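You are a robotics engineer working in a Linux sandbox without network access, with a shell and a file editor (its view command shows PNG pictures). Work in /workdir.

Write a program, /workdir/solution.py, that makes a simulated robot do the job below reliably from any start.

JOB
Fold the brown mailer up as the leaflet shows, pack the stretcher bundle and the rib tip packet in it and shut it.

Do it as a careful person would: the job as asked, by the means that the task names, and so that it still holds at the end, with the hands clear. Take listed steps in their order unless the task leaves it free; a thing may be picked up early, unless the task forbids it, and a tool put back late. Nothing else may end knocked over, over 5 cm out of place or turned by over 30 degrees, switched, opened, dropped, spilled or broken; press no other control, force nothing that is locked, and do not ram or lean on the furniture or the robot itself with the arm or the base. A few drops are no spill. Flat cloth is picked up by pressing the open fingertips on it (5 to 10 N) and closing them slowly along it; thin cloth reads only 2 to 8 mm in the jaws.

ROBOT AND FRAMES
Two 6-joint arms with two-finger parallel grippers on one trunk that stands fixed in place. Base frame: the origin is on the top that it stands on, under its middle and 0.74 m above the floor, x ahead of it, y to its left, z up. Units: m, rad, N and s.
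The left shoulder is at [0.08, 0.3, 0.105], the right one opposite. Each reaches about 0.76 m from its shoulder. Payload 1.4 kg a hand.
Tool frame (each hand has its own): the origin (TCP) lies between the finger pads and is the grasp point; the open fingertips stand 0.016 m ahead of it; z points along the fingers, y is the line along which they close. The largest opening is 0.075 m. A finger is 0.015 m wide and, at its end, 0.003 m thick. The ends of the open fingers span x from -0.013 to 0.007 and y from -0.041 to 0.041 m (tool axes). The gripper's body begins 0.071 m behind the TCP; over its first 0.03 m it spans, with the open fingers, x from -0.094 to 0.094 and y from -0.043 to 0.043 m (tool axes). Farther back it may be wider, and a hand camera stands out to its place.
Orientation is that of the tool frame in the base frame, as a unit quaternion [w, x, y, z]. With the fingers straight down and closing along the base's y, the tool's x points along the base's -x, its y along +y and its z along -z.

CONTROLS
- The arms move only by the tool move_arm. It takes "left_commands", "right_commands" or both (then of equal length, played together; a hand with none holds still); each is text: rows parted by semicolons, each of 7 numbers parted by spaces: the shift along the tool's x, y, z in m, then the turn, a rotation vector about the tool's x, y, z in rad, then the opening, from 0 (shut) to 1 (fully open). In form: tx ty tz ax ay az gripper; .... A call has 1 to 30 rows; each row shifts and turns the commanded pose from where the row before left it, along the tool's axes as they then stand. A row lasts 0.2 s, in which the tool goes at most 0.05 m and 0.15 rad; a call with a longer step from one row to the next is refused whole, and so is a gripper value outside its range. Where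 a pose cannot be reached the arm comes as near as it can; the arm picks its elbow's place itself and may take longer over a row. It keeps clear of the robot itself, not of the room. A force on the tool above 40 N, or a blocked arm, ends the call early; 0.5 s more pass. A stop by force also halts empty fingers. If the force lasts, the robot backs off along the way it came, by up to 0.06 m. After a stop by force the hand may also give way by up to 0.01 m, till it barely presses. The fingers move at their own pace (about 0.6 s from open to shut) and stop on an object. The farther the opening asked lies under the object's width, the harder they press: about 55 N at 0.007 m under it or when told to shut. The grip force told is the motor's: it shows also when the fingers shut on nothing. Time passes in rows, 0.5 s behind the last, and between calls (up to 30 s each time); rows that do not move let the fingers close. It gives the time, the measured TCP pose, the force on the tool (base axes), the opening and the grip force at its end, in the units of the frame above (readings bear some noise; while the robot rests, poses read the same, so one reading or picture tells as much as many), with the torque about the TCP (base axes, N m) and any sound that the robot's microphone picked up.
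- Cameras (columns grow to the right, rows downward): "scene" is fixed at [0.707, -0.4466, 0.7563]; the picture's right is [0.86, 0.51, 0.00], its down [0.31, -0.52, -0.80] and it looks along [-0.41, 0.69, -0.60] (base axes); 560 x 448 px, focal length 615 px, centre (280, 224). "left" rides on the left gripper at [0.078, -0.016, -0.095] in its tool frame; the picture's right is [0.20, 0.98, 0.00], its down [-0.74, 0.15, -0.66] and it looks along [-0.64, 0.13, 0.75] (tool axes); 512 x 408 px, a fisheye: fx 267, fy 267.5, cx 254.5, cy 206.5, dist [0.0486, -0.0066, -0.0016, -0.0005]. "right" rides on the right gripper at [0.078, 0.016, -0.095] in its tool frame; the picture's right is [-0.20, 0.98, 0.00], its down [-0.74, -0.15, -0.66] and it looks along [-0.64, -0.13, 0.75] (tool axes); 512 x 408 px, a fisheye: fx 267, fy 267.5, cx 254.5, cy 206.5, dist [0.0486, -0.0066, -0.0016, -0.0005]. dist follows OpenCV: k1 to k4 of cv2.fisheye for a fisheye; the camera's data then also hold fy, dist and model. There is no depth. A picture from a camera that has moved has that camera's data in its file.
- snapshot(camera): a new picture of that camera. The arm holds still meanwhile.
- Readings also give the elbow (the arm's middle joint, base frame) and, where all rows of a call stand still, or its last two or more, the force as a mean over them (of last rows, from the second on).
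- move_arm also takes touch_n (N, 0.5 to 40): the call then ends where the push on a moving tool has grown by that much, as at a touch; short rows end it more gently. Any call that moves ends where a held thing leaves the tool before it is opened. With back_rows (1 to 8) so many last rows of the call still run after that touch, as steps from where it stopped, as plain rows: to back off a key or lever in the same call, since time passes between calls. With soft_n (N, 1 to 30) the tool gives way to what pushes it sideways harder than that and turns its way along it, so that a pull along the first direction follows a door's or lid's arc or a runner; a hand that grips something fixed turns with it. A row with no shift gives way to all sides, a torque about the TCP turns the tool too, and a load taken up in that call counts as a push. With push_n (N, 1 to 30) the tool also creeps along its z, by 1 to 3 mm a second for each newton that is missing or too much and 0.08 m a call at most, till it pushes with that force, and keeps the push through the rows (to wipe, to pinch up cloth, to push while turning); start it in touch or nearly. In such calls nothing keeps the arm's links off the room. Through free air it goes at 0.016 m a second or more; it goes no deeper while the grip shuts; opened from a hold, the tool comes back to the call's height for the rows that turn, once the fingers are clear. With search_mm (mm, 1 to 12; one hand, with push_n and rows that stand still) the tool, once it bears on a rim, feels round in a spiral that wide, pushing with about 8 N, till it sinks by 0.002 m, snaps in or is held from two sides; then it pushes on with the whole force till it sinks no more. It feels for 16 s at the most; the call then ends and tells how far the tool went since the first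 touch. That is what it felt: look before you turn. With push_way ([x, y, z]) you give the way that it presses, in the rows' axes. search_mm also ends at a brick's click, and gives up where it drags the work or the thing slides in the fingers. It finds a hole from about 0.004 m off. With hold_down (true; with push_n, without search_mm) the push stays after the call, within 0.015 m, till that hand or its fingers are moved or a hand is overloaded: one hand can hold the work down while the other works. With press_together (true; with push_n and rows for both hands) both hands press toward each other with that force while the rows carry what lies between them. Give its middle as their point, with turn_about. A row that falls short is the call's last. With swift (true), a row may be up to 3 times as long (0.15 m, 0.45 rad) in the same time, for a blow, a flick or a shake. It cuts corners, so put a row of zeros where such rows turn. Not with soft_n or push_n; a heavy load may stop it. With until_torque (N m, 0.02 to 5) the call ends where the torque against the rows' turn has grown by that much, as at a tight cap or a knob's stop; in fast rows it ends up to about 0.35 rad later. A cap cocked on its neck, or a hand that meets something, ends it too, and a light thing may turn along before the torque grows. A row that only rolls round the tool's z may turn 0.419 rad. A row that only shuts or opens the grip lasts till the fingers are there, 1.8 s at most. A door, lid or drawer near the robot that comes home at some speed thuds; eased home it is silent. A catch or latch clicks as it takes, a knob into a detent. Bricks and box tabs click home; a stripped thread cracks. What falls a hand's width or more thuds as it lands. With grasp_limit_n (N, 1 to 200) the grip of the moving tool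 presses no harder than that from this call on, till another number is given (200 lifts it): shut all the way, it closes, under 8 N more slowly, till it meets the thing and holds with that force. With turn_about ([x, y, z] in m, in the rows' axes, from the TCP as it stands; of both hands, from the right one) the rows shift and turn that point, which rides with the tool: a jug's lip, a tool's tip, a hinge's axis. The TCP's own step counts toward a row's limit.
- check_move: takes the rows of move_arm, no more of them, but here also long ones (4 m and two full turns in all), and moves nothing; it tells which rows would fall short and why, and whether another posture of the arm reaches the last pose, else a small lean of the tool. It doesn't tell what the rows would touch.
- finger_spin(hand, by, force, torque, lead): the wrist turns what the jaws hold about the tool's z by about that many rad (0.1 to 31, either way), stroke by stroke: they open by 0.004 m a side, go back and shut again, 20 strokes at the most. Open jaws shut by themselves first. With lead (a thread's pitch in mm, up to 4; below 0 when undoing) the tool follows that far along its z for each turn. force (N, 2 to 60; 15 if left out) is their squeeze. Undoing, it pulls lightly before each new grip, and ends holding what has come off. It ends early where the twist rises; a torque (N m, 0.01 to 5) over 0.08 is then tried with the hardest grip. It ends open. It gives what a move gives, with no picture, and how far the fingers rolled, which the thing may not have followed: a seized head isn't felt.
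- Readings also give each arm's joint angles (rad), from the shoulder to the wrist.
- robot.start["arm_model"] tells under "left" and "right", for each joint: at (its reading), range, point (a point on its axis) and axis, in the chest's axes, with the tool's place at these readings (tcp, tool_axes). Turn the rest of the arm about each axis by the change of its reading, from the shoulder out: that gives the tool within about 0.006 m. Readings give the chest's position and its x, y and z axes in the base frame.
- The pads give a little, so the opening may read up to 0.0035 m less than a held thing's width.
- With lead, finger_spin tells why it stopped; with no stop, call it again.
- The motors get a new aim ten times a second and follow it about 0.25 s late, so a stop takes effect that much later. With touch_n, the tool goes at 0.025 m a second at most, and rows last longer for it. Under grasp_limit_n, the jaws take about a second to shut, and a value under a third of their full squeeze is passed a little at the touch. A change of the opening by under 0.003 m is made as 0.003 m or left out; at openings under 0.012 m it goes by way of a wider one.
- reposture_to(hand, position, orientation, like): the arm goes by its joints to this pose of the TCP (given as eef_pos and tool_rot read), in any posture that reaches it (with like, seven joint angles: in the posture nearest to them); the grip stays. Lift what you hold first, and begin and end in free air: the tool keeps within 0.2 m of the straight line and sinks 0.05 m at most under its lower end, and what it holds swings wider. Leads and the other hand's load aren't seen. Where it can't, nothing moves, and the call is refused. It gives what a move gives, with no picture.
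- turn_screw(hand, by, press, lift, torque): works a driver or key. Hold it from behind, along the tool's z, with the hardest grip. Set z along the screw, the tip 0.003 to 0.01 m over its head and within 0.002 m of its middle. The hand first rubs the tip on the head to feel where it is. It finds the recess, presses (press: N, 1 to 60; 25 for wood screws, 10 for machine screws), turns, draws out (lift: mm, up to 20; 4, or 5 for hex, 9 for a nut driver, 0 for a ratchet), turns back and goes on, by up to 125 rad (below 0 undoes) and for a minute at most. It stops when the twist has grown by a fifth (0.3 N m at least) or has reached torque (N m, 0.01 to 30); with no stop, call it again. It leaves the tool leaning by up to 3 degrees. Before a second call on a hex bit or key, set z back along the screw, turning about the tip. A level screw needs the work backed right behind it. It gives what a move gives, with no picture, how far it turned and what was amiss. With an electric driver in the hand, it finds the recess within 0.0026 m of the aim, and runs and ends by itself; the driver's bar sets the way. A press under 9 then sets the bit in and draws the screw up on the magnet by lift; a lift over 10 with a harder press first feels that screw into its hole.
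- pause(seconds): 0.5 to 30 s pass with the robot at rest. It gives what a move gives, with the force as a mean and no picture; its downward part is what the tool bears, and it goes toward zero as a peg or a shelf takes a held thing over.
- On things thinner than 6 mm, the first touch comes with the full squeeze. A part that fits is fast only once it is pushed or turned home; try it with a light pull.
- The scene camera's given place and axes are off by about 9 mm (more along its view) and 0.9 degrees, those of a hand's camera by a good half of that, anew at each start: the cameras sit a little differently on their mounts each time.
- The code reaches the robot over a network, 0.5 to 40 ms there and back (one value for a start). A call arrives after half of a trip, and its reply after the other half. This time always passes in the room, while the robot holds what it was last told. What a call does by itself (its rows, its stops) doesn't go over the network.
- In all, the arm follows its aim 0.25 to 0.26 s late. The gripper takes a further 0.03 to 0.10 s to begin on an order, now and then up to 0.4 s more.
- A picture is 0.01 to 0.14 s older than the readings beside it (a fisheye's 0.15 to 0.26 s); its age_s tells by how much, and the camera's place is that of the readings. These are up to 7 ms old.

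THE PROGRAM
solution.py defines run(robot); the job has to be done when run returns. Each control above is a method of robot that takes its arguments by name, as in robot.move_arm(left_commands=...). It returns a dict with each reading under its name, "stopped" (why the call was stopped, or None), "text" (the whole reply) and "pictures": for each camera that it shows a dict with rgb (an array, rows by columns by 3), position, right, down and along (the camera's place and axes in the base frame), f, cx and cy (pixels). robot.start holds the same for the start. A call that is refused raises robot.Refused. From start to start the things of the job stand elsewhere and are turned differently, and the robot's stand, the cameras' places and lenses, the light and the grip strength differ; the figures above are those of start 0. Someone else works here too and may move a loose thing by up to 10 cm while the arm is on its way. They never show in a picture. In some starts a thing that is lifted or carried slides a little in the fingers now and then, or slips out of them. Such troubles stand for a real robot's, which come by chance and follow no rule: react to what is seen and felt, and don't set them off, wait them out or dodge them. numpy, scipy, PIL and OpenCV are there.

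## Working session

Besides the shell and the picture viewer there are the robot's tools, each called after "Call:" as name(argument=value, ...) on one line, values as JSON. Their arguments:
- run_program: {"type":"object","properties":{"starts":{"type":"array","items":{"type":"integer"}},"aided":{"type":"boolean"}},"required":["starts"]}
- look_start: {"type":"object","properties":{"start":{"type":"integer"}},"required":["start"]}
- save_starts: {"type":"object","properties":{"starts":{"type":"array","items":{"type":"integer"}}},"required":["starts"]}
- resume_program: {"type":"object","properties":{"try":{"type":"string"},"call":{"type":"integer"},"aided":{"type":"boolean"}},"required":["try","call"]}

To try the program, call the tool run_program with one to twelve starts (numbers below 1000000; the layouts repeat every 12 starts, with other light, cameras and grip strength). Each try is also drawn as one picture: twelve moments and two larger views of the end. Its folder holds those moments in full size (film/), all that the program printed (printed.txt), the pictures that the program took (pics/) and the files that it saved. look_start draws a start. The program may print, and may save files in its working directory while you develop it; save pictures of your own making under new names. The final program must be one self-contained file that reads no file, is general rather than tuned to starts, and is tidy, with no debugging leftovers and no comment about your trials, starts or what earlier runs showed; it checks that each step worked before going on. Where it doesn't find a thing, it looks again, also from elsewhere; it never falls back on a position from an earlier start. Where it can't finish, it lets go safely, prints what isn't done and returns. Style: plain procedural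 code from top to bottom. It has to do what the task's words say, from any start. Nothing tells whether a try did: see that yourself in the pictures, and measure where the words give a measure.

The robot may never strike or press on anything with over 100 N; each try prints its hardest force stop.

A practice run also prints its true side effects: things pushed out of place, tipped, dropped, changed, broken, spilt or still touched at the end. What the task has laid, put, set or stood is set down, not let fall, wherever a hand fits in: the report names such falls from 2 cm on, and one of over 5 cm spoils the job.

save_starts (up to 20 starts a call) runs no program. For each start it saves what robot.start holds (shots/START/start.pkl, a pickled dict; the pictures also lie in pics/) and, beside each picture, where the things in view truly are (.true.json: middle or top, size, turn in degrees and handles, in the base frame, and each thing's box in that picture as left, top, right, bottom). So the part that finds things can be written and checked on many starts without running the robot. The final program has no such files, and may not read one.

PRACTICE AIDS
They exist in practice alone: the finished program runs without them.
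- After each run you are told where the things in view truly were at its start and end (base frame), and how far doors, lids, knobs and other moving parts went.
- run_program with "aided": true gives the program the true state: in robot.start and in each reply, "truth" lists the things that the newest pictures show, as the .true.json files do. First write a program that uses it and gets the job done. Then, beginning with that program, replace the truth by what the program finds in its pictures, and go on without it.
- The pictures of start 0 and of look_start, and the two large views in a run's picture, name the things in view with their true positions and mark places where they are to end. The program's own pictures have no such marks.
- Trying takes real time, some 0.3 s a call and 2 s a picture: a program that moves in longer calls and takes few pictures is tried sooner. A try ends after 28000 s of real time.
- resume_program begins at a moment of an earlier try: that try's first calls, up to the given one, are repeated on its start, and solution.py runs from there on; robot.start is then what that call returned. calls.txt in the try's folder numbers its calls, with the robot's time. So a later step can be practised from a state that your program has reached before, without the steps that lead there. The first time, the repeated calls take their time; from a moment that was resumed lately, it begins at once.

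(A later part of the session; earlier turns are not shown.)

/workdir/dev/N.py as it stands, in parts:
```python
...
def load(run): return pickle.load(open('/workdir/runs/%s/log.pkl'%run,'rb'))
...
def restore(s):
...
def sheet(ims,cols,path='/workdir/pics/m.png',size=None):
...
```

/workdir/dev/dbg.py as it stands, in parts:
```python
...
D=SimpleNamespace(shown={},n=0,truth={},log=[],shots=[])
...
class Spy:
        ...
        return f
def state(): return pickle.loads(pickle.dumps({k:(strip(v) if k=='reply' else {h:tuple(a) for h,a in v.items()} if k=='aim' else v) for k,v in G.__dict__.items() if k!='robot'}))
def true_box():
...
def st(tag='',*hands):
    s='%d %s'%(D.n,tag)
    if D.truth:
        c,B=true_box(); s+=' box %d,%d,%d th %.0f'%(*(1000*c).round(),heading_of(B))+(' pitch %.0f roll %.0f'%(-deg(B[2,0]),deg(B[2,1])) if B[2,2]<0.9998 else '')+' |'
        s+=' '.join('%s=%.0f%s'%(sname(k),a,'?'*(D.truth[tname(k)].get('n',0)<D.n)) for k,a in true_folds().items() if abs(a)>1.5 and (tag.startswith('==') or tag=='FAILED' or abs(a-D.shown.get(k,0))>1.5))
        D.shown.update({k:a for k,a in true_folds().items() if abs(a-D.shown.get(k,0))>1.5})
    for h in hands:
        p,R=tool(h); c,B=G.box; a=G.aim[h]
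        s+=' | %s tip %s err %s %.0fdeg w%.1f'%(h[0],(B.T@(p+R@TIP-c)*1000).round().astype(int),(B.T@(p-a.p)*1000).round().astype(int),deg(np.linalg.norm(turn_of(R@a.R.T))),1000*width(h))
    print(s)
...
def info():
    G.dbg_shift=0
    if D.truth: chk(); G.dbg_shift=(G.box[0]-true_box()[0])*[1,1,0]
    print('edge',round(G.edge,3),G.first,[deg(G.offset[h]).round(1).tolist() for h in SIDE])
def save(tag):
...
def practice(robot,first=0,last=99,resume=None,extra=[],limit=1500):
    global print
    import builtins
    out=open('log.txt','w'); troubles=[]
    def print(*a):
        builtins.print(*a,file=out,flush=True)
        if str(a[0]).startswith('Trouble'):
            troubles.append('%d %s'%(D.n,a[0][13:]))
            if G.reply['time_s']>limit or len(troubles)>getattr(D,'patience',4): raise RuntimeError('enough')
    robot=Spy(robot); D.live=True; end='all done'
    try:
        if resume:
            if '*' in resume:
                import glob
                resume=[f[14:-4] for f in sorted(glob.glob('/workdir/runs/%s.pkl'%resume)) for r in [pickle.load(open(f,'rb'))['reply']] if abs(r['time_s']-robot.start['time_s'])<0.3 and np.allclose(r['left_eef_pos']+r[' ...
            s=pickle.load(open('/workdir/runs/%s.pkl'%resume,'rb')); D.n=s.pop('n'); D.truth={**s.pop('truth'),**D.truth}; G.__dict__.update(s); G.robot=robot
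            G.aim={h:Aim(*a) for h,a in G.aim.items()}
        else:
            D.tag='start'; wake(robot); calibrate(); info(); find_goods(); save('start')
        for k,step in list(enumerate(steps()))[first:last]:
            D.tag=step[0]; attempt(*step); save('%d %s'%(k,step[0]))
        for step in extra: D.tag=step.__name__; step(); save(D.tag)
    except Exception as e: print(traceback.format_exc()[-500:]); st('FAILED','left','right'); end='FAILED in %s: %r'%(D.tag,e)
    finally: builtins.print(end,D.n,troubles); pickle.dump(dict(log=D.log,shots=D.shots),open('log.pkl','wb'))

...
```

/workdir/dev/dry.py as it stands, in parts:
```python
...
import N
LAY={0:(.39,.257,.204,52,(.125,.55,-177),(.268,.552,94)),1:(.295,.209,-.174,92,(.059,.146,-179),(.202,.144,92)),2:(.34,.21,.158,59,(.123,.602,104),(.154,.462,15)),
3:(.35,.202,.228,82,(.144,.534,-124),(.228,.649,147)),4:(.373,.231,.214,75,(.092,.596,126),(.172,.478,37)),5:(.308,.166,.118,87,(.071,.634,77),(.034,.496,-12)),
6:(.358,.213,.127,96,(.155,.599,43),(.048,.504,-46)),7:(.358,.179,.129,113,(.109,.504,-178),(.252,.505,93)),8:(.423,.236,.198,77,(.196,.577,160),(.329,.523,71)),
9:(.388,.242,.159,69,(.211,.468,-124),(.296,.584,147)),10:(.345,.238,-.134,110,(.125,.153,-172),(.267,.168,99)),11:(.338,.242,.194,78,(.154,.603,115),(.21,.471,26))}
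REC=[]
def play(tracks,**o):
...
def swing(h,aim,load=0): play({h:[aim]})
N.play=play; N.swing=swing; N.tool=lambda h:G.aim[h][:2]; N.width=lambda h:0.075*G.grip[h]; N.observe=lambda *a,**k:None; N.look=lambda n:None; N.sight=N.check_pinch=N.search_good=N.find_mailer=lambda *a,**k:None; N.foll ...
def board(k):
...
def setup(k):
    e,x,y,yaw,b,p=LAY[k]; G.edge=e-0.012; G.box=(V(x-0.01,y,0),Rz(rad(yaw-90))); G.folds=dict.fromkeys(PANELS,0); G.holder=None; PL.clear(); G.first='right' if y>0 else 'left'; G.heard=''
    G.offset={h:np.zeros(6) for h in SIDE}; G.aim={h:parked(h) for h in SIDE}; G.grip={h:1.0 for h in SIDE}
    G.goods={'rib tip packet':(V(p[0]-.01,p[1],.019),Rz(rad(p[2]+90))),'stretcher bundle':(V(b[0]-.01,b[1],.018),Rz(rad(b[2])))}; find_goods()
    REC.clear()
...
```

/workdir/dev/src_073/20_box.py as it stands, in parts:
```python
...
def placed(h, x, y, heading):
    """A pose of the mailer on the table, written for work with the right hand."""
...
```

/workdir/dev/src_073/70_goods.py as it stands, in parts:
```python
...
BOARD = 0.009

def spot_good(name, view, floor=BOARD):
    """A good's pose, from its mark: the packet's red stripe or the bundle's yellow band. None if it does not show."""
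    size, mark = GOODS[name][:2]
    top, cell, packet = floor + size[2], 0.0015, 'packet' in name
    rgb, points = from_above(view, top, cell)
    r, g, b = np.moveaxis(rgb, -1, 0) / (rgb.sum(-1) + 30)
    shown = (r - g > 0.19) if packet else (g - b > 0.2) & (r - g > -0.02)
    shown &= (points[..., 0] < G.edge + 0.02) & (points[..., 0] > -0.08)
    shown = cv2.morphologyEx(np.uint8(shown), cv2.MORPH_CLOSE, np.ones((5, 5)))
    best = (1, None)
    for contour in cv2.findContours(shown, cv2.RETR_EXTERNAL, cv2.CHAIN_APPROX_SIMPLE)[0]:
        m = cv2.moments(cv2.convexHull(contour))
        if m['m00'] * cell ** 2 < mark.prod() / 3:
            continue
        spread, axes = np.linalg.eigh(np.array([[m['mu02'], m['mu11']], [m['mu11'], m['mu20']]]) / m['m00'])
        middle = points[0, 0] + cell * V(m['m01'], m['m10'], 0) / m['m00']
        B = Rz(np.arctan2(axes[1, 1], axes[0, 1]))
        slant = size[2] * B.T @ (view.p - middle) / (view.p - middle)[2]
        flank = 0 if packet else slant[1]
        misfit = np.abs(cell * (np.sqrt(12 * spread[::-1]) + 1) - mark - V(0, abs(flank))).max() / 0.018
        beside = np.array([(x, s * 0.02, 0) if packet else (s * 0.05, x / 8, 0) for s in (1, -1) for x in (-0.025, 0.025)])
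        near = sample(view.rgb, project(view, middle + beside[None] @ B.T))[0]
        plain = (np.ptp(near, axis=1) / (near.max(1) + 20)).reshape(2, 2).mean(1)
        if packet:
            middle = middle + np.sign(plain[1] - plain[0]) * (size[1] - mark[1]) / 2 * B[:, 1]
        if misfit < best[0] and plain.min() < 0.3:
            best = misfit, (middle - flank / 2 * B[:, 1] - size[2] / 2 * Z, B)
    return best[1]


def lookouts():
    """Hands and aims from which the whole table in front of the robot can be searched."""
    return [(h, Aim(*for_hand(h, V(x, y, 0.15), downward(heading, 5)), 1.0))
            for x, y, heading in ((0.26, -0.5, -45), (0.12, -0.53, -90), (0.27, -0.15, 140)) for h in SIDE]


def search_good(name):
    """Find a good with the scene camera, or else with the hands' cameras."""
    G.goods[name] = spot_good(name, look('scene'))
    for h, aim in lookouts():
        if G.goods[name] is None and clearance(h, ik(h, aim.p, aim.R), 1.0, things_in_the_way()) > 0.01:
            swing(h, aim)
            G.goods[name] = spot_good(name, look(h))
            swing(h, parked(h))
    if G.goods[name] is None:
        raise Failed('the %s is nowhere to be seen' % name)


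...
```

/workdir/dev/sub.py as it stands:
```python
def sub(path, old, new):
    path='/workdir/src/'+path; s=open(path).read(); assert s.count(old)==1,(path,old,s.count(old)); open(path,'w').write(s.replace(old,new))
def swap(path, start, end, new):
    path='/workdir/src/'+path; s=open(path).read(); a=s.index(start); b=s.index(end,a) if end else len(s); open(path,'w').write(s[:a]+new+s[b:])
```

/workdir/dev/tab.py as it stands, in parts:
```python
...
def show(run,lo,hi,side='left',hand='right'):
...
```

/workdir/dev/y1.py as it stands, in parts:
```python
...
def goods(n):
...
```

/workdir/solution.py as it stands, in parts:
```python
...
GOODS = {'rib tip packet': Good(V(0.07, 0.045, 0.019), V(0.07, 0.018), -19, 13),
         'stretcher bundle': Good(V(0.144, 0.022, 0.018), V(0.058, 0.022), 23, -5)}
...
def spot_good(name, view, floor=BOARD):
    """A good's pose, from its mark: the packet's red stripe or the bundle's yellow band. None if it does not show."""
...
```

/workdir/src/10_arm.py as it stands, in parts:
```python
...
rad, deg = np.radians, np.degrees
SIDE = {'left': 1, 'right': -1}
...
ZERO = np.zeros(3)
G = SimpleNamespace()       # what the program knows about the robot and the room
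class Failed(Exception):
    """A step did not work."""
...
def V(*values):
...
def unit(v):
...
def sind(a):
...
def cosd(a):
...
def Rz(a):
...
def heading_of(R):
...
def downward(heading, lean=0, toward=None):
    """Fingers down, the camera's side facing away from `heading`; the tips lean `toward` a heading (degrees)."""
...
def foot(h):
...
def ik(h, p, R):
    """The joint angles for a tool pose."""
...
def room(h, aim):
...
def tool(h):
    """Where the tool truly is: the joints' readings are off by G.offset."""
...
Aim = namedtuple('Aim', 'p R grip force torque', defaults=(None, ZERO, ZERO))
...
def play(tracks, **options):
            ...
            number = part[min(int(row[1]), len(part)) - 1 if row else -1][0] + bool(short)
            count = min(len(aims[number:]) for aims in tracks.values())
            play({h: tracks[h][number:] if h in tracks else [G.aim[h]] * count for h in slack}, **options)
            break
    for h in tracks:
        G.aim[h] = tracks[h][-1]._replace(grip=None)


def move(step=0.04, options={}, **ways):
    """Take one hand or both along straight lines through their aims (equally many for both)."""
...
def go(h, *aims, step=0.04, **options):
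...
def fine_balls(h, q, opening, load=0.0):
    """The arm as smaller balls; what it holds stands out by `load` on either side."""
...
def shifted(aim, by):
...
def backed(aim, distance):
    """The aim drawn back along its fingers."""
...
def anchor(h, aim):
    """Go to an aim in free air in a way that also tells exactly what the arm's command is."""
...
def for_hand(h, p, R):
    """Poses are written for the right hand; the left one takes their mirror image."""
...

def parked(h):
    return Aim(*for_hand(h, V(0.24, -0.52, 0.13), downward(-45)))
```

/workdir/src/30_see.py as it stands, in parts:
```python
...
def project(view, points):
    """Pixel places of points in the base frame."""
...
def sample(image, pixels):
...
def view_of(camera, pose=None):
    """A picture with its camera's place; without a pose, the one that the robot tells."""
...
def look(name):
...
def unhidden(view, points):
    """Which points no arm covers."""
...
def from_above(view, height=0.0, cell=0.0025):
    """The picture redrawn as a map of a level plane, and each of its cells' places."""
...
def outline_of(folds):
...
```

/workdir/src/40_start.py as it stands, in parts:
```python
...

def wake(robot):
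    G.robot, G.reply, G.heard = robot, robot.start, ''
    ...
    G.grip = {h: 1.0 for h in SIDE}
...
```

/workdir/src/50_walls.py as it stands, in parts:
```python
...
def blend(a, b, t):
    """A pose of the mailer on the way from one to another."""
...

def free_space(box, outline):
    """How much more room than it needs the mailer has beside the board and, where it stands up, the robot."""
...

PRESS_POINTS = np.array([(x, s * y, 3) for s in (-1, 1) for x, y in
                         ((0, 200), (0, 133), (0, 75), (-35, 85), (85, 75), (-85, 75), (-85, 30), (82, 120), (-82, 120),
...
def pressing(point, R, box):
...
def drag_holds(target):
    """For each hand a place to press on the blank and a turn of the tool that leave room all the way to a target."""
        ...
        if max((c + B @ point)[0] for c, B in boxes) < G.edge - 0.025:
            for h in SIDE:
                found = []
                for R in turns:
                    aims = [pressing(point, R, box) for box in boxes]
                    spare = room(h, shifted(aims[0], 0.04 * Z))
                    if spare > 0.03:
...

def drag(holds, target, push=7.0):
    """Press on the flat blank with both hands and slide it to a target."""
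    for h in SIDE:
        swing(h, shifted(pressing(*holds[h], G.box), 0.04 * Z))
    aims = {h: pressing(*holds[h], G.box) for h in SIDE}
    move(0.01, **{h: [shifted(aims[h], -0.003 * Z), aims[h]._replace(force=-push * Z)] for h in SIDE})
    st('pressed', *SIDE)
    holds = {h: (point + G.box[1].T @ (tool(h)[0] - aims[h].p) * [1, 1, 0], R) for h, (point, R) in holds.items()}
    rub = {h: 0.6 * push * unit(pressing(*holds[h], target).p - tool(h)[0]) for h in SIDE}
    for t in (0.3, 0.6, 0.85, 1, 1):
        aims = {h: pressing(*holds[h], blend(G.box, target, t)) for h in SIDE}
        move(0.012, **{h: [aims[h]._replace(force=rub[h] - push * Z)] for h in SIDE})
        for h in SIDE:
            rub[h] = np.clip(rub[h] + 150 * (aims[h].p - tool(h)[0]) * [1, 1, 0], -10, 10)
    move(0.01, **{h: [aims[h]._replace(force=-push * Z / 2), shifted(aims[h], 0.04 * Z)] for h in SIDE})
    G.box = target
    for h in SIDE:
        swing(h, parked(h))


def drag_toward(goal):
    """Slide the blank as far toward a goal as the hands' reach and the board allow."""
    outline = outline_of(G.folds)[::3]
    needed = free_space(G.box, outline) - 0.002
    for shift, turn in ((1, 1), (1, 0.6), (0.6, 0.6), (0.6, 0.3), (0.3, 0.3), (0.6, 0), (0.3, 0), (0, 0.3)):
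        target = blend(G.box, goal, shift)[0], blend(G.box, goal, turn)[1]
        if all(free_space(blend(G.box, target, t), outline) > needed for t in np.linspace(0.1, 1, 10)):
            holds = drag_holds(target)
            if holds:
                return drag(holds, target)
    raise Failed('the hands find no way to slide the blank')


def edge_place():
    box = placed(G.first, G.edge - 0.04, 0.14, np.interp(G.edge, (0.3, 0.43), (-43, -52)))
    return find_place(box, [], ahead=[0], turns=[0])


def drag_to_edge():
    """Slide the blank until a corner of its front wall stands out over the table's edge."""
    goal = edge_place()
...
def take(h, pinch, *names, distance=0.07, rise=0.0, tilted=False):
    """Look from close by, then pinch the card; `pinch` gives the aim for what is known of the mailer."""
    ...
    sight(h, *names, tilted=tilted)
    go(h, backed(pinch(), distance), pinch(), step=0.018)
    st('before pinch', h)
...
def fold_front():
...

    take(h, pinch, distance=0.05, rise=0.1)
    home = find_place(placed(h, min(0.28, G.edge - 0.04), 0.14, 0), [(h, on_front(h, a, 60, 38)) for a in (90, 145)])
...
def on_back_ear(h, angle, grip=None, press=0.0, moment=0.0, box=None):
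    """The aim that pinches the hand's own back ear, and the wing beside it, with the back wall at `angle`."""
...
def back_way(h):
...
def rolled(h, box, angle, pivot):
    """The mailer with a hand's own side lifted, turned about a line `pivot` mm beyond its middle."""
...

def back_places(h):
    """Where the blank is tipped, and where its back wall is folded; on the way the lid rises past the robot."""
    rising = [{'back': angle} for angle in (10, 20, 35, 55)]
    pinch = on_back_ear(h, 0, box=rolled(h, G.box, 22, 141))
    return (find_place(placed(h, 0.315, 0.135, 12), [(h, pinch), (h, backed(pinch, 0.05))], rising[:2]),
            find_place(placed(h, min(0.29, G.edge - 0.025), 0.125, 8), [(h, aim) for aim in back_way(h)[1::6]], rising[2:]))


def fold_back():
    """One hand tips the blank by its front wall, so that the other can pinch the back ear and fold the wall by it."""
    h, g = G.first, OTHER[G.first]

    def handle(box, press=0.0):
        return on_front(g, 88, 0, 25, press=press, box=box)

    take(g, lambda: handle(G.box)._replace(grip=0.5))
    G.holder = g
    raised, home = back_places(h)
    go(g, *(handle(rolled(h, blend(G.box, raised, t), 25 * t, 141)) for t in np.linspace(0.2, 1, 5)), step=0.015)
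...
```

```bash
cd /workdir; cp -r src dev/src_076; cd dev; python3 - <<'E'
from sub import *
sub('10_arm.py',"""            count = min(len(aims[number:]) for aims in tracks.values())
            play({h: tracks[h][number:] if h in tracks else [G.aim[h]] * count for h in slack}, **options)
""","""            count = min(len(aims[number:]) for aims in tracks.values())
            play({h: tracks[h][number:] if h in tracks else [G.aim[h]] * max(1, count)
                  for h in slack if count or h not in tracks}, **options)
""")
sub('10_arm.py',"""def parked(h):
    return Aim(*for_hand(h, V(0.24, -0.52, 0.13), downward(-45)))
""","""def out_of_the_way(h, angle):
    \"\"\"The aim of an arm swung out to its own side by an angle.\"\"\"
    return Aim(*for_hand(h, V(0.06 + 0.285 * cosd(angle), -0.3 - 0.285 * sind(angle), 0.13), downward(5 - angle)))


def parked(h):
    return out_of_the_way(h, G.parking[h])
""")
sub('40_start.py',"""def wake(robot):""","""def best_parking(h, camera):
    \"\"\"How far an arm has to swing out, so as not to hide the work from a camera.\"\"\"
    points = np.stack(np.meshgrid(np.linspace(0.1, 0.4, 10), np.linspace(-0.3, 0.3, 20), (0, 0.1)), -1).reshape(-1, 3)

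    def shown(angle):
        arm = fine_balls(h, ik(h, *out_of_the_way(h, angle)[:2]), 1.0)
        return unhidden(SimpleNamespace(p=np.array(camera['position']), arms=arm), points).mean() - angle / 1500

    return max(range(50, 101, 10), key=shown)


def wake(robot):""")
sub('40_start.py',"""    for h in SIDE:
        anchor(h, parked(h))


def in_sight""","""    G.parking = {h: best_parking(h, robot.start['pictures']['scene']) for h in SIDE}
    for h in SIDE:
        anchor(h, parked(h))


def in_sight""")
swap('50_walls.py','def free_space','PRESS_POINTS','''def points_of(box, outline):
    return box[0] + outline @ box[1].T


def free_space(points):
    """How much more room than they need points of the mailer have beside the board and, if high up, the robot."""
    posts = cdist(points[:, :2], [(0, 0), foot('left')[:2], foot('right')[:2]])
    return min(np.interp(cdist(points, G.board[:, :3]).min(), (0, 0.012, 0.02), (-0.03, -0.002, 0)),
               np.min(posts[points[:, 2] > 0.03], initial=1) - 0.056)


def find_place(box, work, sweep=None, ahead=(-2, 0, 1), turns=range(-4, 5)):
    """The pose nearest to `box` that has room for the mailer, or the points it will `sweep`, and for some aims."""
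    (c, B), outline = G.box, outline_of(G.folds)[::3]

    def worth(change):
        p, R = box[0] + change * [1, 1, 0], Rz(change[2] / 0.12) @ box[1]
        gaps = [free_space(sweep((p, R)) if sweep else points_of((p, R), outline))]
        for h, aim in work:
            aim = Aim(p + R @ B.T @ (aim.p - c), R @ B.T @ aim.R, None, R @ B.T @ aim.force, R @ B.T @ aim.torque)
            arm = fine_balls(h, ik(h, aim.p, aim.R), 0.3)
            gaps += [room(h, aim) - 0.012, (cdist(arm[:, :3], G.board[:, :3]) - arm[:, 3:] - G.board[:, 3]).min() - 0.006]
        return 10 * min(0, *gaps) - np.linalg.norm(change), (p, R)

    best = worth(ZERO)
    for change in sorted(itertools.product(ahead, range(-10, 11), turns), key=np.linalg.norm):
        if -np.linalg.norm(change) / 100 > best[0]:
            best = max(best, worth(V(*change) / 100), key=lambda found: found[0])
    print('   place', (1000 * (best[1][0] - box[0])).round(), round(heading_of(best[1][1]) - heading_of(box[1])), round(1000 * best[0]))  # dbg
    return best[1]


''')
swap('50_walls.py','def drag(holds','def edge_place','''def drag(holds, target, push=7.0):
    """Press on the flat blank with both hands and slide it to a target."""
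    def press(box, rub, felt):
        """Each hand's hold is set right, along the axes `felt`, by where its fingers have come to rest."""
        aims = {h: pressing(*holds[h], box) for h in SIDE}
        move(0.012, **{h: [aims[h]._replace(force=rub[h] - push * Z)] for h in SIDE})
        lags = {h: aims[h].p - tool(h)[0] for h in SIDE}
        holds.update({h: (point - box[1].T @ lags[h] * felt, R) for h, (point, R) in holds.items()})
        st('press', *SIDE)
        return lags

    for h in SIDE:
        swing(h, shifted(pressing(*holds[h], G.box), 0.04 * Z))
    move(0.01, **{h: [shifted(pressing(*holds[h], G.box), -0.003 * Z)] for h in SIDE})
    for _ in range(4):
        if all(lag[2] < 0.0015 for lag in press(G.box, dict.fromkeys(SIDE, ZERO), X + Y + Z).values()):
            break
    rub = {h: 0.6 * push * unit(pressing(*holds[h], target).p - tool(h)[0]) for h in SIDE}
    for t in (0.3, 0.6, 0.85, 1, 1):
        for h, lag in press(blend(G.box, target, t), rub, Z).items():
            rub[h] = np.clip(rub[h] + 150 * lag * [1, 1, 0], -10, 10)
    aims = {h: pressing(*holds[h], target) for h in SIDE}
    move(0.01, **{h: [aims[h]._replace(force=-push * Z / 2), shifted(aims[h], 0.04 * Z)] for h in SIDE})
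    G.box = target
    for h in SIDE:
        swing(h, parked(h))


def drag_toward(goal):
    """Slide the blank as far toward a goal as the hands' reach and the board allow."""
    outline = outline_of(G.folds)[::3]
    needed = free_space(points_of(G.box, outline)) - 0.002
    for shift, turn in ((1, 1), (1, 0.6), (0.6, 0.6), (0.6, 0.3), (0.3, 0.3), (0.6, 0), (0.3, 0), (0, 0.3)):
        target = blend(G.box, goal, shift)[0], blend(G.box, goal, turn)[1]
        if all(free_space(points_of(blend(G.box, target, t), outline)) > needed for t in np.linspace(0.1, 1, 10)):
            holds = drag_holds(target)
            if holds:
                return drag(holds, target)
    raise Failed('the hands find no way to slide the blank')


''')
sub('50_walls.py',"    go(h, backed(pinch(), distance), pinch(), step=0.018)","    go(h, *[backed(pinch(), distance)] * (3 if rise else 1), pinch(), step=0.018)")
sub('50_walls.py',"take(h, pinch, distance=0.05, rise=0.1)","take(h, pinch, distance=0.066, rise=0.1)")
swap('50_walls.py','def back_places','def fold_back','''def back_places(h):
    """Where the blank is tipped, and where its back wall is folded; on the way the lid rises past the robot."""
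    outlines = {t: outline_of({**G.folds, 'back': 55 * t})[::3] for t in np.linspace(0, 1, 6)}

    def sweep(raised, home):
        return np.vstack([points_of(blend(rolled(h, raised, 22, 141), home, t), outlines[t]) for t in outlines])

    pinch, folding = on_back_ear(h, 0, box=rolled(h, G.box, 22, 141)), [(h, aim) for aim in back_way(h)[1::6]]
    usual = placed(h, min(0.29, G.edge - 0.025), 0.125, 8)
    home = find_place(usual, folding, lambda box: points_of(box, outlines[1]))
    for _ in range(2):
        raised = find_place(placed(h, 0.315, 0.135, 12), [(h, pinch), (h, backed(pinch, 0.05))],
                            lambda box: sweep(box, home), range(-2, 5))
        home = find_place(usual, folding, lambda box: sweep(raised, box), range(-2, 1 + int((G.edge - usual[0][0] - 0.01) * 100)))
    return raised, home


''')
sub('../dev/dbg.py',"{h:tuple(a) for h,a in v.items()} if k=='aim' else v)","{h:tuple(a) for h,a in v.items()} if k=='aim' else None if k=='carried' else v)")
sub('../dev/dbg.py',"            G.aim={h:Aim(*a) for h,a in G.aim.items()}\n        else","            G.aim={h:Aim(*a) for h,a in G.aim.items()}; G.parking=s.get('parking',dict(left=50,right=50))\n        else")
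sub('../dev/dbg.py',"        p,R=tool(h); c,B=G.box; a=G.aim[h]","        p,R=tool(h); c,B=G.box or (ZERO,np.eye(3)); a=G.aim[h]")
sub('../dev/dbg.py',"print('edge',round(G.edge,3),G.first,","print('edge',round(G.edge,3),G.first,G.parking,")
sub('../dev/dry.py',"    G.offset={h:np.zeros(6) for h in SIDE};","    G.parking=dict(left=50,right=50); G.offset={h:np.zeros(6) for h in SIDE};")
sub('../dev/dry.py',"0:(.39,","0:(.405,");sub('../dev/dry.py',"1:(.295,","1:(.305,");sub('../dev/dry.py',"2:(.34,","2:(.355,");sub('../dev/dry.py',"3:(.35,","3:(.355,");sub('../dev/dry.py',"4:(.373,","4:(.355,");sub('../dev/dry.py',"8:(.423,","8:(.405,");sub('../dev/dry.py',"9:(.388,","9:(.405,");sub('../dev/dry.py',"10:(.345,","10:(.355,");sub('../dev/dry.py',"11:(.338,","11:(.355,")
sub('../dev/dry.py',"G.edge=e-0.012","G.edge=e-0.008")
E
time python3 dry.py 10 0 1 9 10 5 | cut -c1-700
python3 - <<'E'
from N import *
G.folds={}
for f in sorted(glob.glob('/workdir/shots/*/start.pkl'),key=lambda f:int(f.split('/')[3])):
    c=pickle.load(open(f,'rb'))['pictures']['scene']; r=[best_parking(h,c) for h in SIDE]
    if r!=[50,50]: print(f.split('/')[3],np.round(c['position'],2),r,end='; ')
E
```

```text
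7 [0.4  0.92 0.63] [70, 50]; 28 [0.47 0.92 0.72] [60, 50]; 29 [0.56 0.96 0.68] [60, 50]; 34 [ 0.36 -0.64  0.85] [50, 60]; 39 [1.  1.4 1.1] [60, 50]; 52 [0.43 0.98 0.66] [70, 50]; 53 [0.5  0.95 0.75] [60, 50]; 55 [0.4  0.91 0.65] [70, 50]; 113 [0.56 1.17 1.03] [70, 50]; 126 [0.43 0.94 0.72] [70, 50]; 127 [0.42 0.86 0.72] [70, 50]; 137 [0.69 1.55 1.17] [70, 50]; 138 [0.41 0.93 0.74] [70, 50]; 145 [ 0.64 -0.94  1.45] [50, 60]; Traceback (most recent call last):
  File "/workdir/dev/dry.py", line 62, in <module>
    for tag,o in run_layout(k).items():
                 ~~~~~~~~~~^^^
  File "/workdir/dev/dry.py", line 44, in run_layout
    try: step(*args)
         ~~~~^^^^^^^
  File "/workdir/src/60_sides.py", line 219, in lock_side
    save('astride')  # dbg
    ~~~~^^^^^^^^^^^
  File "/workdir/dev/dbg.py", line 58, in save
    pickle.dump(dict(state(),n=D.n,truth=D.truth),open('s%d.pkl'%D.n,'wb')); st('== '+tag+' done t=%.0f'%G.reply['time_s'])
                     ~~~~~^^
  File "/workdir/dev/dbg.py", line 27, in state
    def state(): return pickle.loads(pickle.dumps({k:(strip(v) if k=='reply' else {h:tuple(a) for h,a in v.items()} if k=='aim' else None if k=='carried' else v) for k,v in G.__dict__.items() if k!='robot'}))
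                                                      ~~~~~^^^
  File "/workdir/dev/dbg.py", line 13, in strip
    def strip(r): return {k:v for k,v in r.items() if k not in('pictures',)}
                                         ^^^^^^^
AttributeError: 'NoneType' object has no attribute 'items'

real	0m0.722s
user	0m0.839s
sys	0m0.065s
```

```bash
cd /workdir/dev; python3 - <<'E'
from sub import *
sub('60_sides.py',"    save('astride')  # dbg\n","")
sub('40_start.py',"angle / 1500","angle / 4000")
E
(time python3 dry.py 10 0 1 9 10 5 | cut -c1-700) 2>&1 | grep -v -E "^(user|sys|$)"
cat > z3.py <<'E'
from N import *
import sys
G.folds={}; G.offset={h:np.zeros(6) for h in SIDE}; G.edge=0.42; bad=[]; errs={n:[] for n in GOODS}
for f in sorted(glob.glob('/workdir/shots/*/start.pkl'),key=lambda f:int(f.split('/')[3])):
    s=pickle.load(open(f,'rb')); G.reply=s; n=f.split('/')[3]
    T={t['name']:t for t in json.load(open('/workdir/shots/%s/pics/000_scene.true.json'%n))['things']}
    v=view_of(s['pictures']['scene'])
    for name in GOODS:
        if name not in T: continue
        p=spot_good(name,v); c=V(*T[name]['centre']); seen=unhidden(v,c[None]+0.01*Z)[0]
        if p is None: bad.append('%s %s none%s'%(n,name[:3],'' if seen else ' hidden'))
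        else:
            e=1000*np.linalg.norm(p[0]-c); a=(heading_of(p[1])-T[name]['yaw']+(90 if 'packet' in name else 0)+90)%180-90; errs[name].append((e,abs(a)))
            if e>45 or abs(a)>12: bad.append('%s %s %.0fmm %.0fdeg'%(n,name[:3],e,a))
print(bad); print({k:(len(v),np.median(v,0).round(1)) for k,v in errs.items()})
E
python3 z3.py
```

```text
Traceback (most recent call last):
  File "/workdir/dev/dry.py", line 62, in <module>
    for tag,o in run_layout(k).items():
                 ~~~~~~~~~~^^^
  File "/workdir/dev/dry.py", line 44, in run_layout
    try: step(*args)
         ~~~~^^^^^^^
  File "/workdir/src/60_sides.py", line 223, in lock_side
    squeeze(h)
    ~~~~~~~^^^
  File "/workdir/src/60_sides.py", line 138, in squeeze
    st('squeezed %.0fN' % G.reply[h + '_gripper_force'], h)
                          ~~~~~~~^^^^^^^^^^^^^^^^^^^^^^
TypeError: 'NoneType' object is not subscriptable
real	0m0.606s
['0 rib none hidden', '0 str 15mm -15deg', '1 rib none hidden', '2 rib none', '2 str none hidden', '3 rib 29mm -89deg', '4 rib none', '4 str none hidden', '5 rib none', '5 str 15mm 21deg', '6 rib none', '7 rib 8mm -90deg', '8 rib none', '8 str 58mm -11deg', '9 rib 50mm -86deg', '9 str 51mm 6deg', '10 rib none hidden', '11 rib 39mm 90deg', '24 rib none', '24 str 52mm -3deg', '25 rib none hidden', '26 rib 7mm -90deg', '27 rib 9mm 90deg', '28 rib 19mm 89deg', '29 rib 11mm -89deg', '30 rib none', '30 str none', '31 rib 18mm -90deg', '32 rib 25mm 89deg', '33 rib 846mm 29deg', '34 rib 18mm 89deg', '35 rib none', '36 rib none hidden', '36 str 40mm -14deg', '37 rib none hidden', '38 rib none', '39 rib none', '40 rib none', '41 rib none hidden', '42 rib 29mm 87deg', '43 rib none hidden', '48 rib none', '49 rib 8mm -88deg', '49 str 2mm 13deg', '50 rib none', '50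 str none hidden', '51 rib none', '52 rib 17mm -89deg', '53 rib 16mm 90deg', '54 rib 23mm -89deg', '55 rib 16mm 89deg', '56 rib none', '57 rib none', '57 str 15mm 15deg', '58 rib none hidden', '59 rib none', '100 rib none hidden', '101 rib none', '102 rib none', '103 rib none', '103 str none', '104 rib 6mm -89deg', '105 rib none hidden', '106 rib none hidden', '107 rib none', '108 rib 28mm -90deg', '109 rib 32mm -89deg', '110 rib none', '110 str none hidden', '111 rib none hidden', '112 rib none', '112 str none', '113 rib 24mm 90deg', '114 rib none', '115 rib none hidden', '116 rib none', '117 rib 26mm -85deg', '118 rib none hidden', '119 rib none', '119 str 51mm -1deg', '120 rib none hidden', '121 rib none', '121 str none hidden', '122 rib none', '123 rib 19mm -90deg', '124 rib none', '125 rib none', '126 rib 3mm -88deg', '127 rib 19mm -90deg', '128 rib none', '129 rib 41mm 87deg', '130 rib 33mm 89deg', '131 rib none', '132 rib 14mm -86deg', '133 rib none', '134 rib none', '135 rib none', '136 rib none', '137 rib none', '138 rib none', '138 str none', '139 rib 7mm -90deg', '140 rib none', '140 str 12mm -16deg', '141 rib none hidden', '142 rib none', '143 rib none', '145 rib none', '147 rib none', '147 str 59mm 11deg', '151 rib none hidden', '154 rib 2mm 89deg']
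{'rib tip packet': (31, array([18.7, 89.2])), 'stretcher bundle': (81, array([19.5,  4.3]))}
```

```bash
cd /workdir/dev; python3 - <<'E'
from sub import *
sub('../dev/dry.py',"Rz(rad(p[2]+90))","Rz(rad(p[2]))")
sub('../dev/dry.py',"G.robot=SimpleNamespace(pause=lambda **k:None)","G.robot=SimpleNamespace(pause=lambda **k:{'left_gripper_force':0,'right_gripper_force':0})")
E
(time python3 dry.py 10 0 1 9 10 5 | cut -c1-700) 2>&1 | grep -v -E "^(user|sys|$)" &
cat > z4.py <<'E'
from N import *
import sys
ims=[]
for run in sorted(glob.glob('/workdir/runs/07[36]_start*')):
    run=run.split('/')[-1]
    try: L=load(run)
    except Exception: continue
    S=[s for s in L['shots'] if s['name']=='scene' and s['state']['scene'] is not None and s['tag']=='start']
    if not S: continue
    s=S[0]; v=restore(s); out=run
    for name in GOODS:
        t=s['truth'].get(name)
        if not t: continue
        p=spot_good(name,v); c=V(*t['centre'])+getattr(G,'dbg_shift',0)
        out+=' | '+name[:3]+(' none' if p is None else ' %.0fmm %.0fdeg'%(1000*np.linalg.norm(p[0]-c),(heading_of(p[1])-t['yaw']+90)%180-90))
        if p is None:
            rgb,pts=from_above(v,0.027,0.0015); i,j=np.unravel_index(np.linalg.norm(pts-c,axis=-1).argmin(),pts.shape[:2]); im=rgb[max(i-70,0):i+70,j-70:j+70]
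            r,g,b=np.moveaxis(im,-1,0)/(im.sum(-1)+30); m=np.clip(((r-g) if 'rib' in name else (g-b))*700,0,255)
            ims+=[np.uint8(im),cv2.applyColorMap(np.uint8(m),cv2.COLORMAP_JET)[...,::-1]]
    print(out)
if ims: sheet(ims,6,size=(220,220))
E
python3 z4.py; wait
```

```text
073_start24 | rib 12mm 1deg | str 8mm -11deg
073_start25 | rib none | str 3mm 6deg
073_start26 | rib none | str 14mm 0deg
073_start27 | rib 6mm 1deg | str none
073_start28 | rib none | str 6mm -0deg
073_start29 | rib 4mm 1deg | str 6mm -4deg
073_start30 | rib none | str 4mm 6deg
073_start31 | rib 7mm 0deg | str 5mm -5deg
073_start32 | rib 12mm 3deg | str 10mm -5deg
073_start33 | rib none | str 12mm 6deg
073_start34 | rib 6mm -1deg | str 1mm -4deg
073_start35 | rib none | str 8mm -1deg
076_start48 | rib 11mm 1deg | str 10mm -4deg
076_start49 | rib 2mm -0deg | str none
076_start50 | rib none | str 20mm 5deg
076_start51 | rib none | str 10mm 10deg
076_start52 | rib 5mm 1deg | str 7mm -1deg
076_start53 | rib 7mm -0deg | str 9mm -2deg
076_start54 | rib 9mm -0deg | str 13mm -2deg
076_start56 | rib none | str 12mm -3deg
076_start57 | rib none | str 9mm 7deg
076_start58 | rib 1mm -0deg | str 1mm 2deg
076_start59 | rib none | str 11mm 4deg
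layout 0 edge 0.405  
   places: ['left side wall 0,0,10:-22']
layout 1 edge 0.305 
   the right flap: room -1(r:lift_flap)
   the tuck flap: room -9(r:leave) 
   places: ['front wall 0,-20,0:-21', 'back wall 10,0,-5:-14', 'back wall 10,0,-5:-14', 'back wall 10,0,-5:-14', 'left ears 10,-20,-10:-32', 'left flap 10,-20,-10:-32', 'left side wall 10,-10,5:-17', 'right ears 0,-60,-5:-62', 'right flap 0,-60,-5:-62', 'right side wall 0,-60,-5:-62', 'right side wall 10,0,-10:-22', 'rib tip packet 0,-30,0:-30', 'stretcher bundle 0,-30,0:-30', 'tuck flap 10,-20,-5:-33', 'right wing 10,-20,-5:-33', 'left wing 10,-20,-5:-31']
layout 9 edge 0.405 
   the stretcher bundle: room -2(l:run_layout) 
   places: ['front wall 0,-20,0:-25', 'left side wall 0,0,10:-22']
layout 10 edge 0.355 
   the back wall: hand-board 5(l:fold_back) 
   places: ['back wall 0,-40,10:-45', 'back wall 20,10,0:-22', 'back wall 0,-40,10:-45', 'back wall 20,10,0:-22', 'back wall 0,-40,10:-45', 'left ears 10,-40,-10:-46', 'left flap 10,-40,-10:-46', 'right ears 0,-40,-5:-41', 'right flap 0,-40,-5:-41', 'right side wall 0,-40,-5:-41', 'right side wall 0,0,-10:-20', 'rib tip packet 0,-10,0:-10', 'stretcher bundle 0,-10,0:-10', 'tuck flap 0,-10,0:-10', 'right wing 0,-10,-5:-14', 'left wing 0,-20,0:-20']
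layout 5 edge 0.308  
   places: ['back wall 10,0,0:-10', 'back wall 10,0,0:-10', 'right flap 10,0,0:-10', 'right side wall 10,10,-5:-17', 'left side wall 0,0,5:-10']
real	0m28.001s
```

View /workdir/pics/m.png

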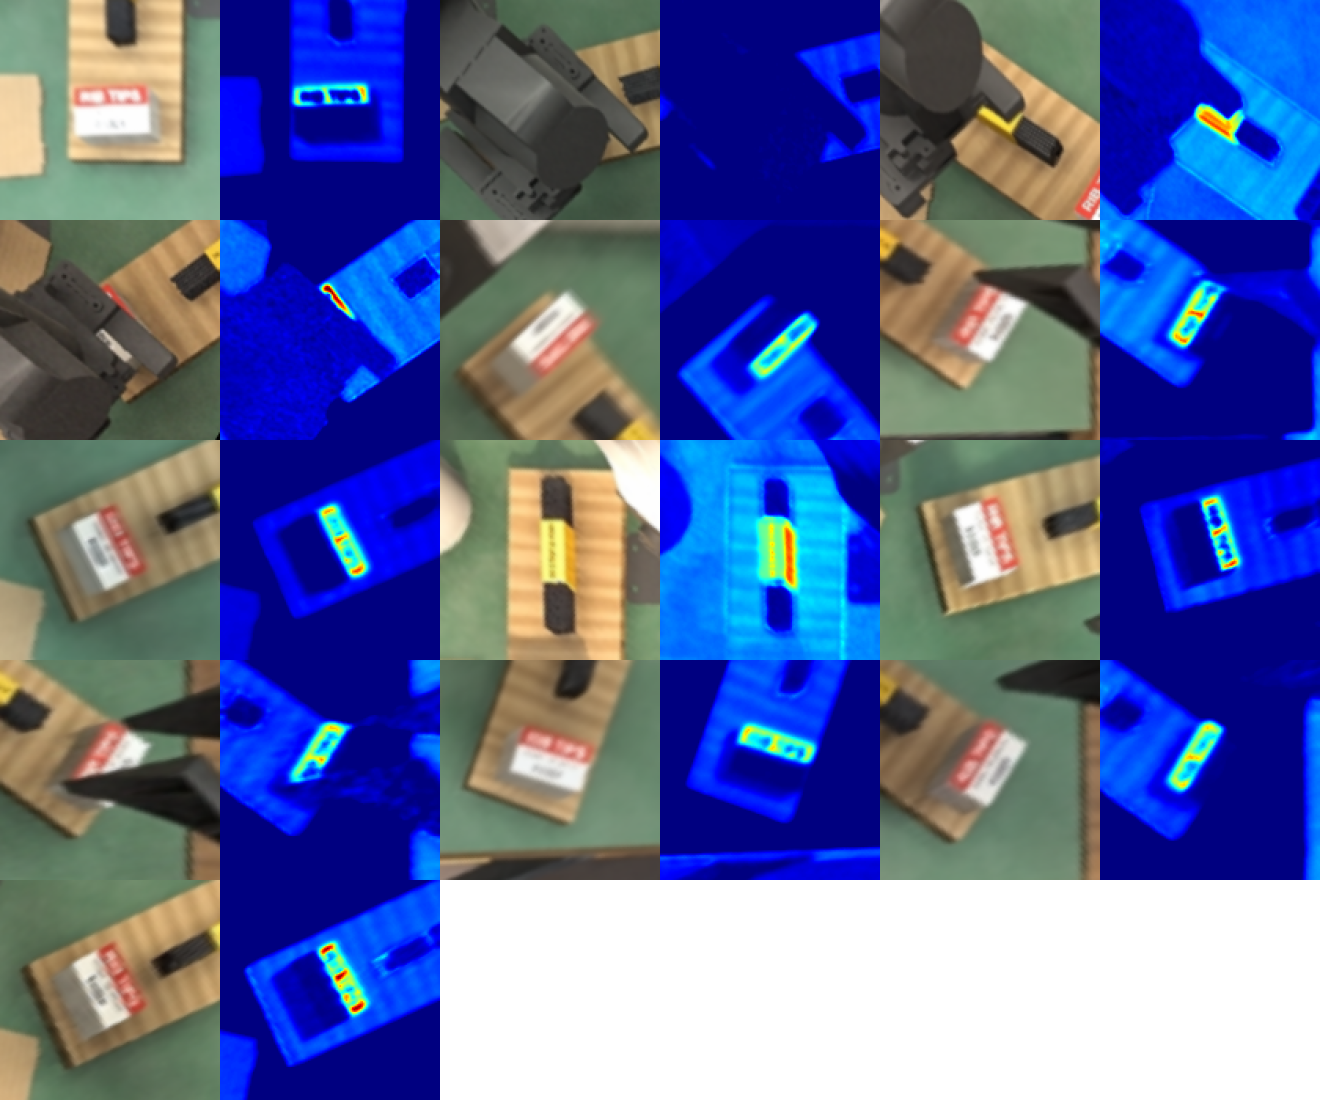

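```bash
cd /workdir/dev; python3 - <<'E'
from sub import *
swap('70_goods.py','def spot_good','def lookouts','''def patches(strength, levels):
    """The outlines of what stands out in a map, for several ideas of how much it has to."""
    for level in levels:
        shown = cv2.morphologyEx(np.uint8(strength > level), cv2.MORPH_CLOSE, np.ones((5, 5)))
        yield from cv2.findContours(shown, cv2.RETR_EXTERNAL, cv2.CHAIN_APPROX_SIMPLE)[0]


def spot_good(name, view, floor=BOARD):
    """A good's pose, from its mark: the packet's red stripe or the bundle's yellow band. None if it does not show."""
    size, mark = GOODS[name][:2]
    top, cell, packet = floor + size[2], 0.0015, 'packet' in name
    rgb, points = from_above(view, top, cell)
    r, g, b = np.moveaxis(rgb, -1, 0) / (rgb.sum(-1) + 30)
    strength = r - g if packet else (g - b - 0.03) * (r - g > -0.02)
    best = (1, None)
    for contour in patches(strength * (points[..., 0] < G.edge + 0.02) * (points[..., 0] > -0.08), (0.11, 0.135, 0.16, 0.19, 0.23)):
        m = cv2.moments(cv2.convexHull(contour))
        if m['m00'] * cell ** 2 < mark.prod() / 3:
            continue
        spread, axes = np.linalg.eigh(np.array([[m['mu02'], m['mu11']], [m['mu11'], m['mu20']]]) / m['m00'])
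        middle = points[0, 0] + cell * V(m['m01'], m['m10'], 0) / m['m00']
        B = Rz(np.arctan2(axes[1, 1], axes[0, 1]))
        flank = 0 if packet else size[2] * (view.p - middle) @ B[:, 1] / (view.p - middle)[2]
        misfit = np.linalg.norm(cell * (np.sqrt(12 * spread[::-1]) + 1) - mark - V(0, abs(flank))) / 0.018

        # Beside the stripe lies a white label, and on both sides of the band the black rods.
        beside = np.array([(x, s * 0.02, 0) if packet else (s * 0.05, x / 8, 0) for s in (1, -1) for x in (-0.025, 0.025)])
        near, own = (sample(view.rgb, project(view, middle + spots[None] @ B.T))[0] for spots in (beside, beside * [0.4, 0]  [packet] * X))
        tint = (np.ptp(near, axis=1) / (near.max(1) + 20)).reshape(2, 2).mean(1)
        light = near.sum(1).reshape(2, 2).mean(1) / (own.sum(1).mean() + 1)
        if misfit < best[0] and (tint.min() < 0.3 and light[tint.argmin()] > 0.95 if packet else light.min() < 0.55 and light.max() < 0.9):
            aside = np.sign(tint[1] - tint[0]) * (size[1] - mark[1]) if packet else -flank
            best = misfit, (middle + aside / 2 * B[:, 1] - size[2] / 2 * Z, B)
    return best[1]


'''.replace("beside * [0.4, 0]  [packet] * X","0.4 * beside * X"))
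sub('70_goods.py',"""            G.goods[name] = spot_good(name, look(h))
            swing(h, parked(h))""","""            G.goods[name] = spot_good(name, look(h)) or spot_good(name, look('scene'))
            swing(h, parked(h))""")
sub('../dev/z3.py',"+(90 if 'packet' in name else 0)","")
E
python3 z3.py; python3 z4.py
```

```text
['0 rib none hidden', '0 str 15mm -15deg', '1 rib none hidden', '2 str none hidden', '4 str none hidden', '5 str 15mm 22deg', '6 rib none', '8 rib 48mm 0deg', '8 str 58mm -10deg', '9 rib 50mm 2deg', '9 str 50mm 8deg', '10 rib 211mm 82deg', '24 rib none', '24 str 52mm -7deg', '25 rib none hidden', '36 rib none hidden', '36 str 42mm -14deg', '37 rib none hidden', '41 rib none hidden', '42 str 17mm -13deg', '49 str 2mm 16deg', '50 str none hidden', '57 str 15mm 15deg', '58 rib 138mm 85deg', '100 rib none hidden', '101 rib none', '102 rib none', '103 str none', '106 rib none hidden', '107 rib none', '110 str none hidden', '111 rib none hidden', '112 str none', '114 rib none', '115 rib none hidden', '117 rib none hidden', '119 rib 45mm 1deg', '119 str 51mm 1deg', '120 rib none hidden', '121 rib none', '121 str none hidden', '125 rib none', '129 rib none hidden', '131 rib none', '132 rib none hidden', '140 rib none', '140 str 12mm -14deg', '142 rib none', '147 rib 68mm 1deg', '147 str 58mm 9deg', '151 rib none hidden']
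{'rib tip packet': (66, array([19.3,  0.7])), 'stretcher bundle': (83, array([19.3,  5.4]))}
073_start24 | rib 12mm 2deg | str 8mm -13deg
073_start25 | rib 2mm 1deg | str 3mm 4deg
073_start26 | rib none | str 14mm 0deg
073_start27 | rib 6mm 1deg | str 13mm 7deg
073_start28 | rib none | str 6mm 0deg
073_start29 | rib 4mm 1deg | str 6mm -4deg
073_start30 | rib 7mm 0deg | str 4mm 7deg
073_start31 | rib 7mm 1deg | str 4mm -4deg
073_start32 | rib 12mm 3deg | str 10mm -6deg
073_start33 | rib 10mm -0deg | str 11mm 7deg
073_start34 | rib 6mm -1deg | str 2mm -3deg
073_start35 | rib 3mm 1deg | str 8mm -1deg
076_start48 | rib 11mm 1deg | str 10mm -5deg
076_start49 | rib 2mm 0deg | str 3mm 10deg
076_start50 | rib 13mm 2deg | str 20mm 6deg
076_start51 | rib none | str 10mm 10deg
076_start52 | rib none | str 7mm -1deg
076_start53 | rib 6mm 0deg | str 9mm -2deg
076_start54 | rib 10mm -0deg | str 13mm -2deg
076_start56 | rib 12mm 2deg | str 11mm -2deg
076_start57 | rib 8mm 1deg | str 9mm 10deg
076_start58 | rib 1mm -0deg | str 0mm 1deg
076_start59 | rib 5mm 2deg | str 12mm 3deg
```

```bash
cd /workdir/dev; python3 - <<'E'
from sub import *
sub('70_goods.py',"strength = r - g if packet else (g - b - 0.03) * (r - g > -0.02)","strength = (r - g) * (r - g > g - b) if packet else (g - b - 0.03) * (r - g > -0.02)")
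E
python3 z3.py | tr ',' '\n' | grep -E "[0-9]{3}mm|packet"; python3 z4.py | grep none
```

```text
 '10 rib 211mm 81deg'
{'rib tip packet': (65
073_start26 | rib none | str 14mm 0deg
073_start28 | rib none | str 6mm 0deg
076_start51 | rib none | str 10mm 10deg
076_start52 | rib none | str 7mm -1deg
```

View /workdir/pics/m.png

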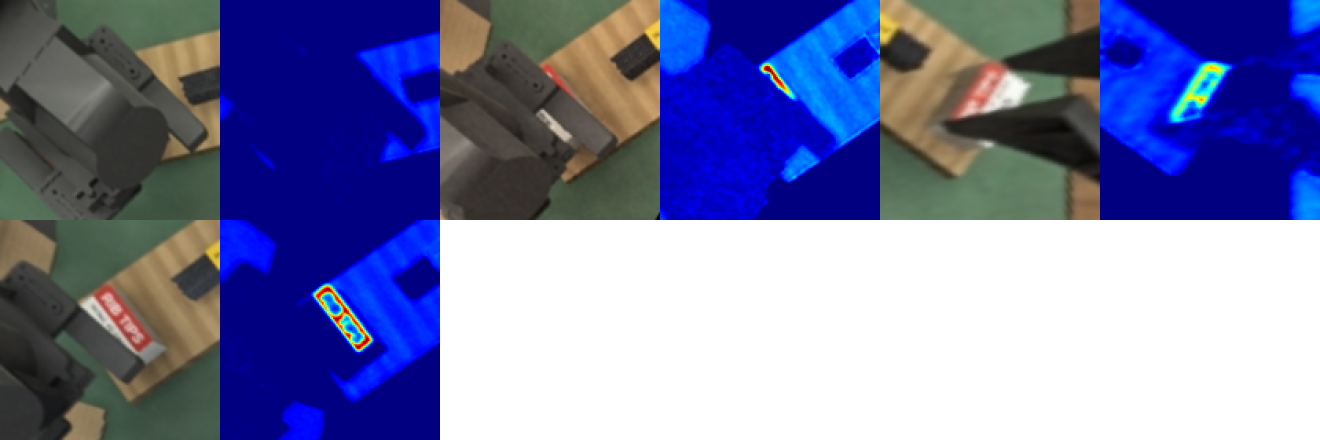

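```bash
cd /workdir/dev; python3 - <<'E'
from N import *
G.folds={}; G.offset={h:np.zeros(6) for h in SIDE}; G.edge=0.42
s=pickle.load(open('/workdir/shots/10/start.pkl','rb')); G.reply=s; v=view_of(s['pictures']['scene'])
p=spot_good('rib tip packet',v); print(p[0]); im=v.camera['rgb'].copy(); cv2.circle(im,np.int32(project(v,p[0])).tolist(),20,(255,0,255),1); sheet([im],1,size=(672,840))
E
```

```text
[0.33717637 0.3673629  0.0185    ]
```

View /workdir/pics/m.png

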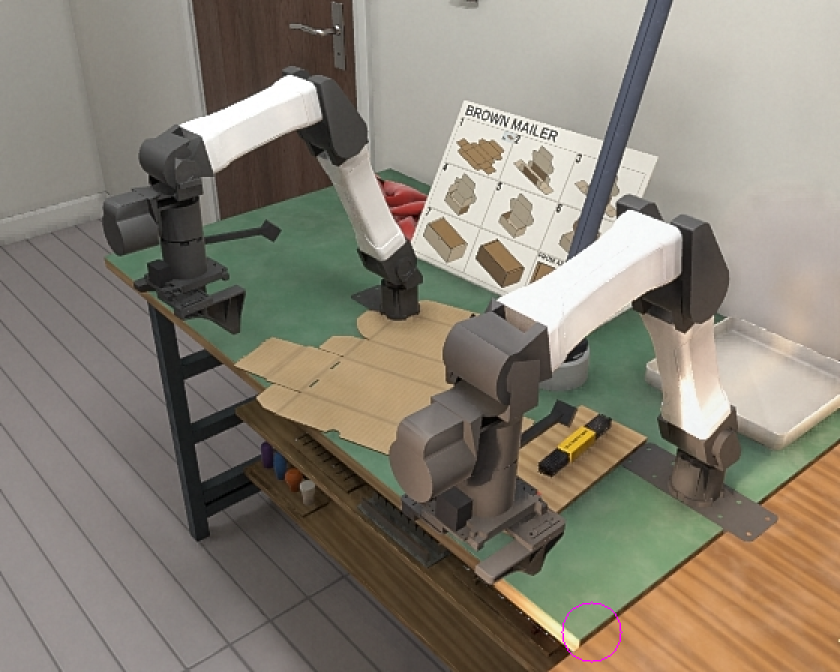

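```bash
cd /workdir/dev; python3 - <<'E'
from sub import *
sub('70_goods.py',"(r - g > g - b) if packet","(r - g > 2 * (g - b)) if packet")
E
python3 z3.py | tr ',' '\n' | grep -E "[0-9]{3}mm|packet"; python3 z4.py | grep -E "none|[2-9][0-9]mm"; cd ..; grep -h "== 7" runs/076_start5[389]/log.txt | cut -c1-60; cat > dev/x1.py <<'E'
def linger():
    G.reply=G.robot.pause(seconds=30); look('scene')
def run(robot): practice(robot,first=8,resume='076_start*/s*',extra=[linger])
D.patience=2
E
dev/mk dev/x1.py
```

```text
{'rib tip packet': (64
073_start26 | rib none | str 14mm 0deg
073_start28 | rib none | str 6mm 0deg
076_start50 | rib 13mm 3deg | str 20mm 6deg
076_start51 | rib none | str 10mm 10deg
076_start52 | rib none | str 7mm -1deg
232 == 7 the left side wall done t=566 box 200,-38,0 th -5 |
220 == 7 the right side wall done t=547 box 263,-9,0 th -3 |
221 == 7 the left side wall done t=542 box 253,-35,0 th -10 
```

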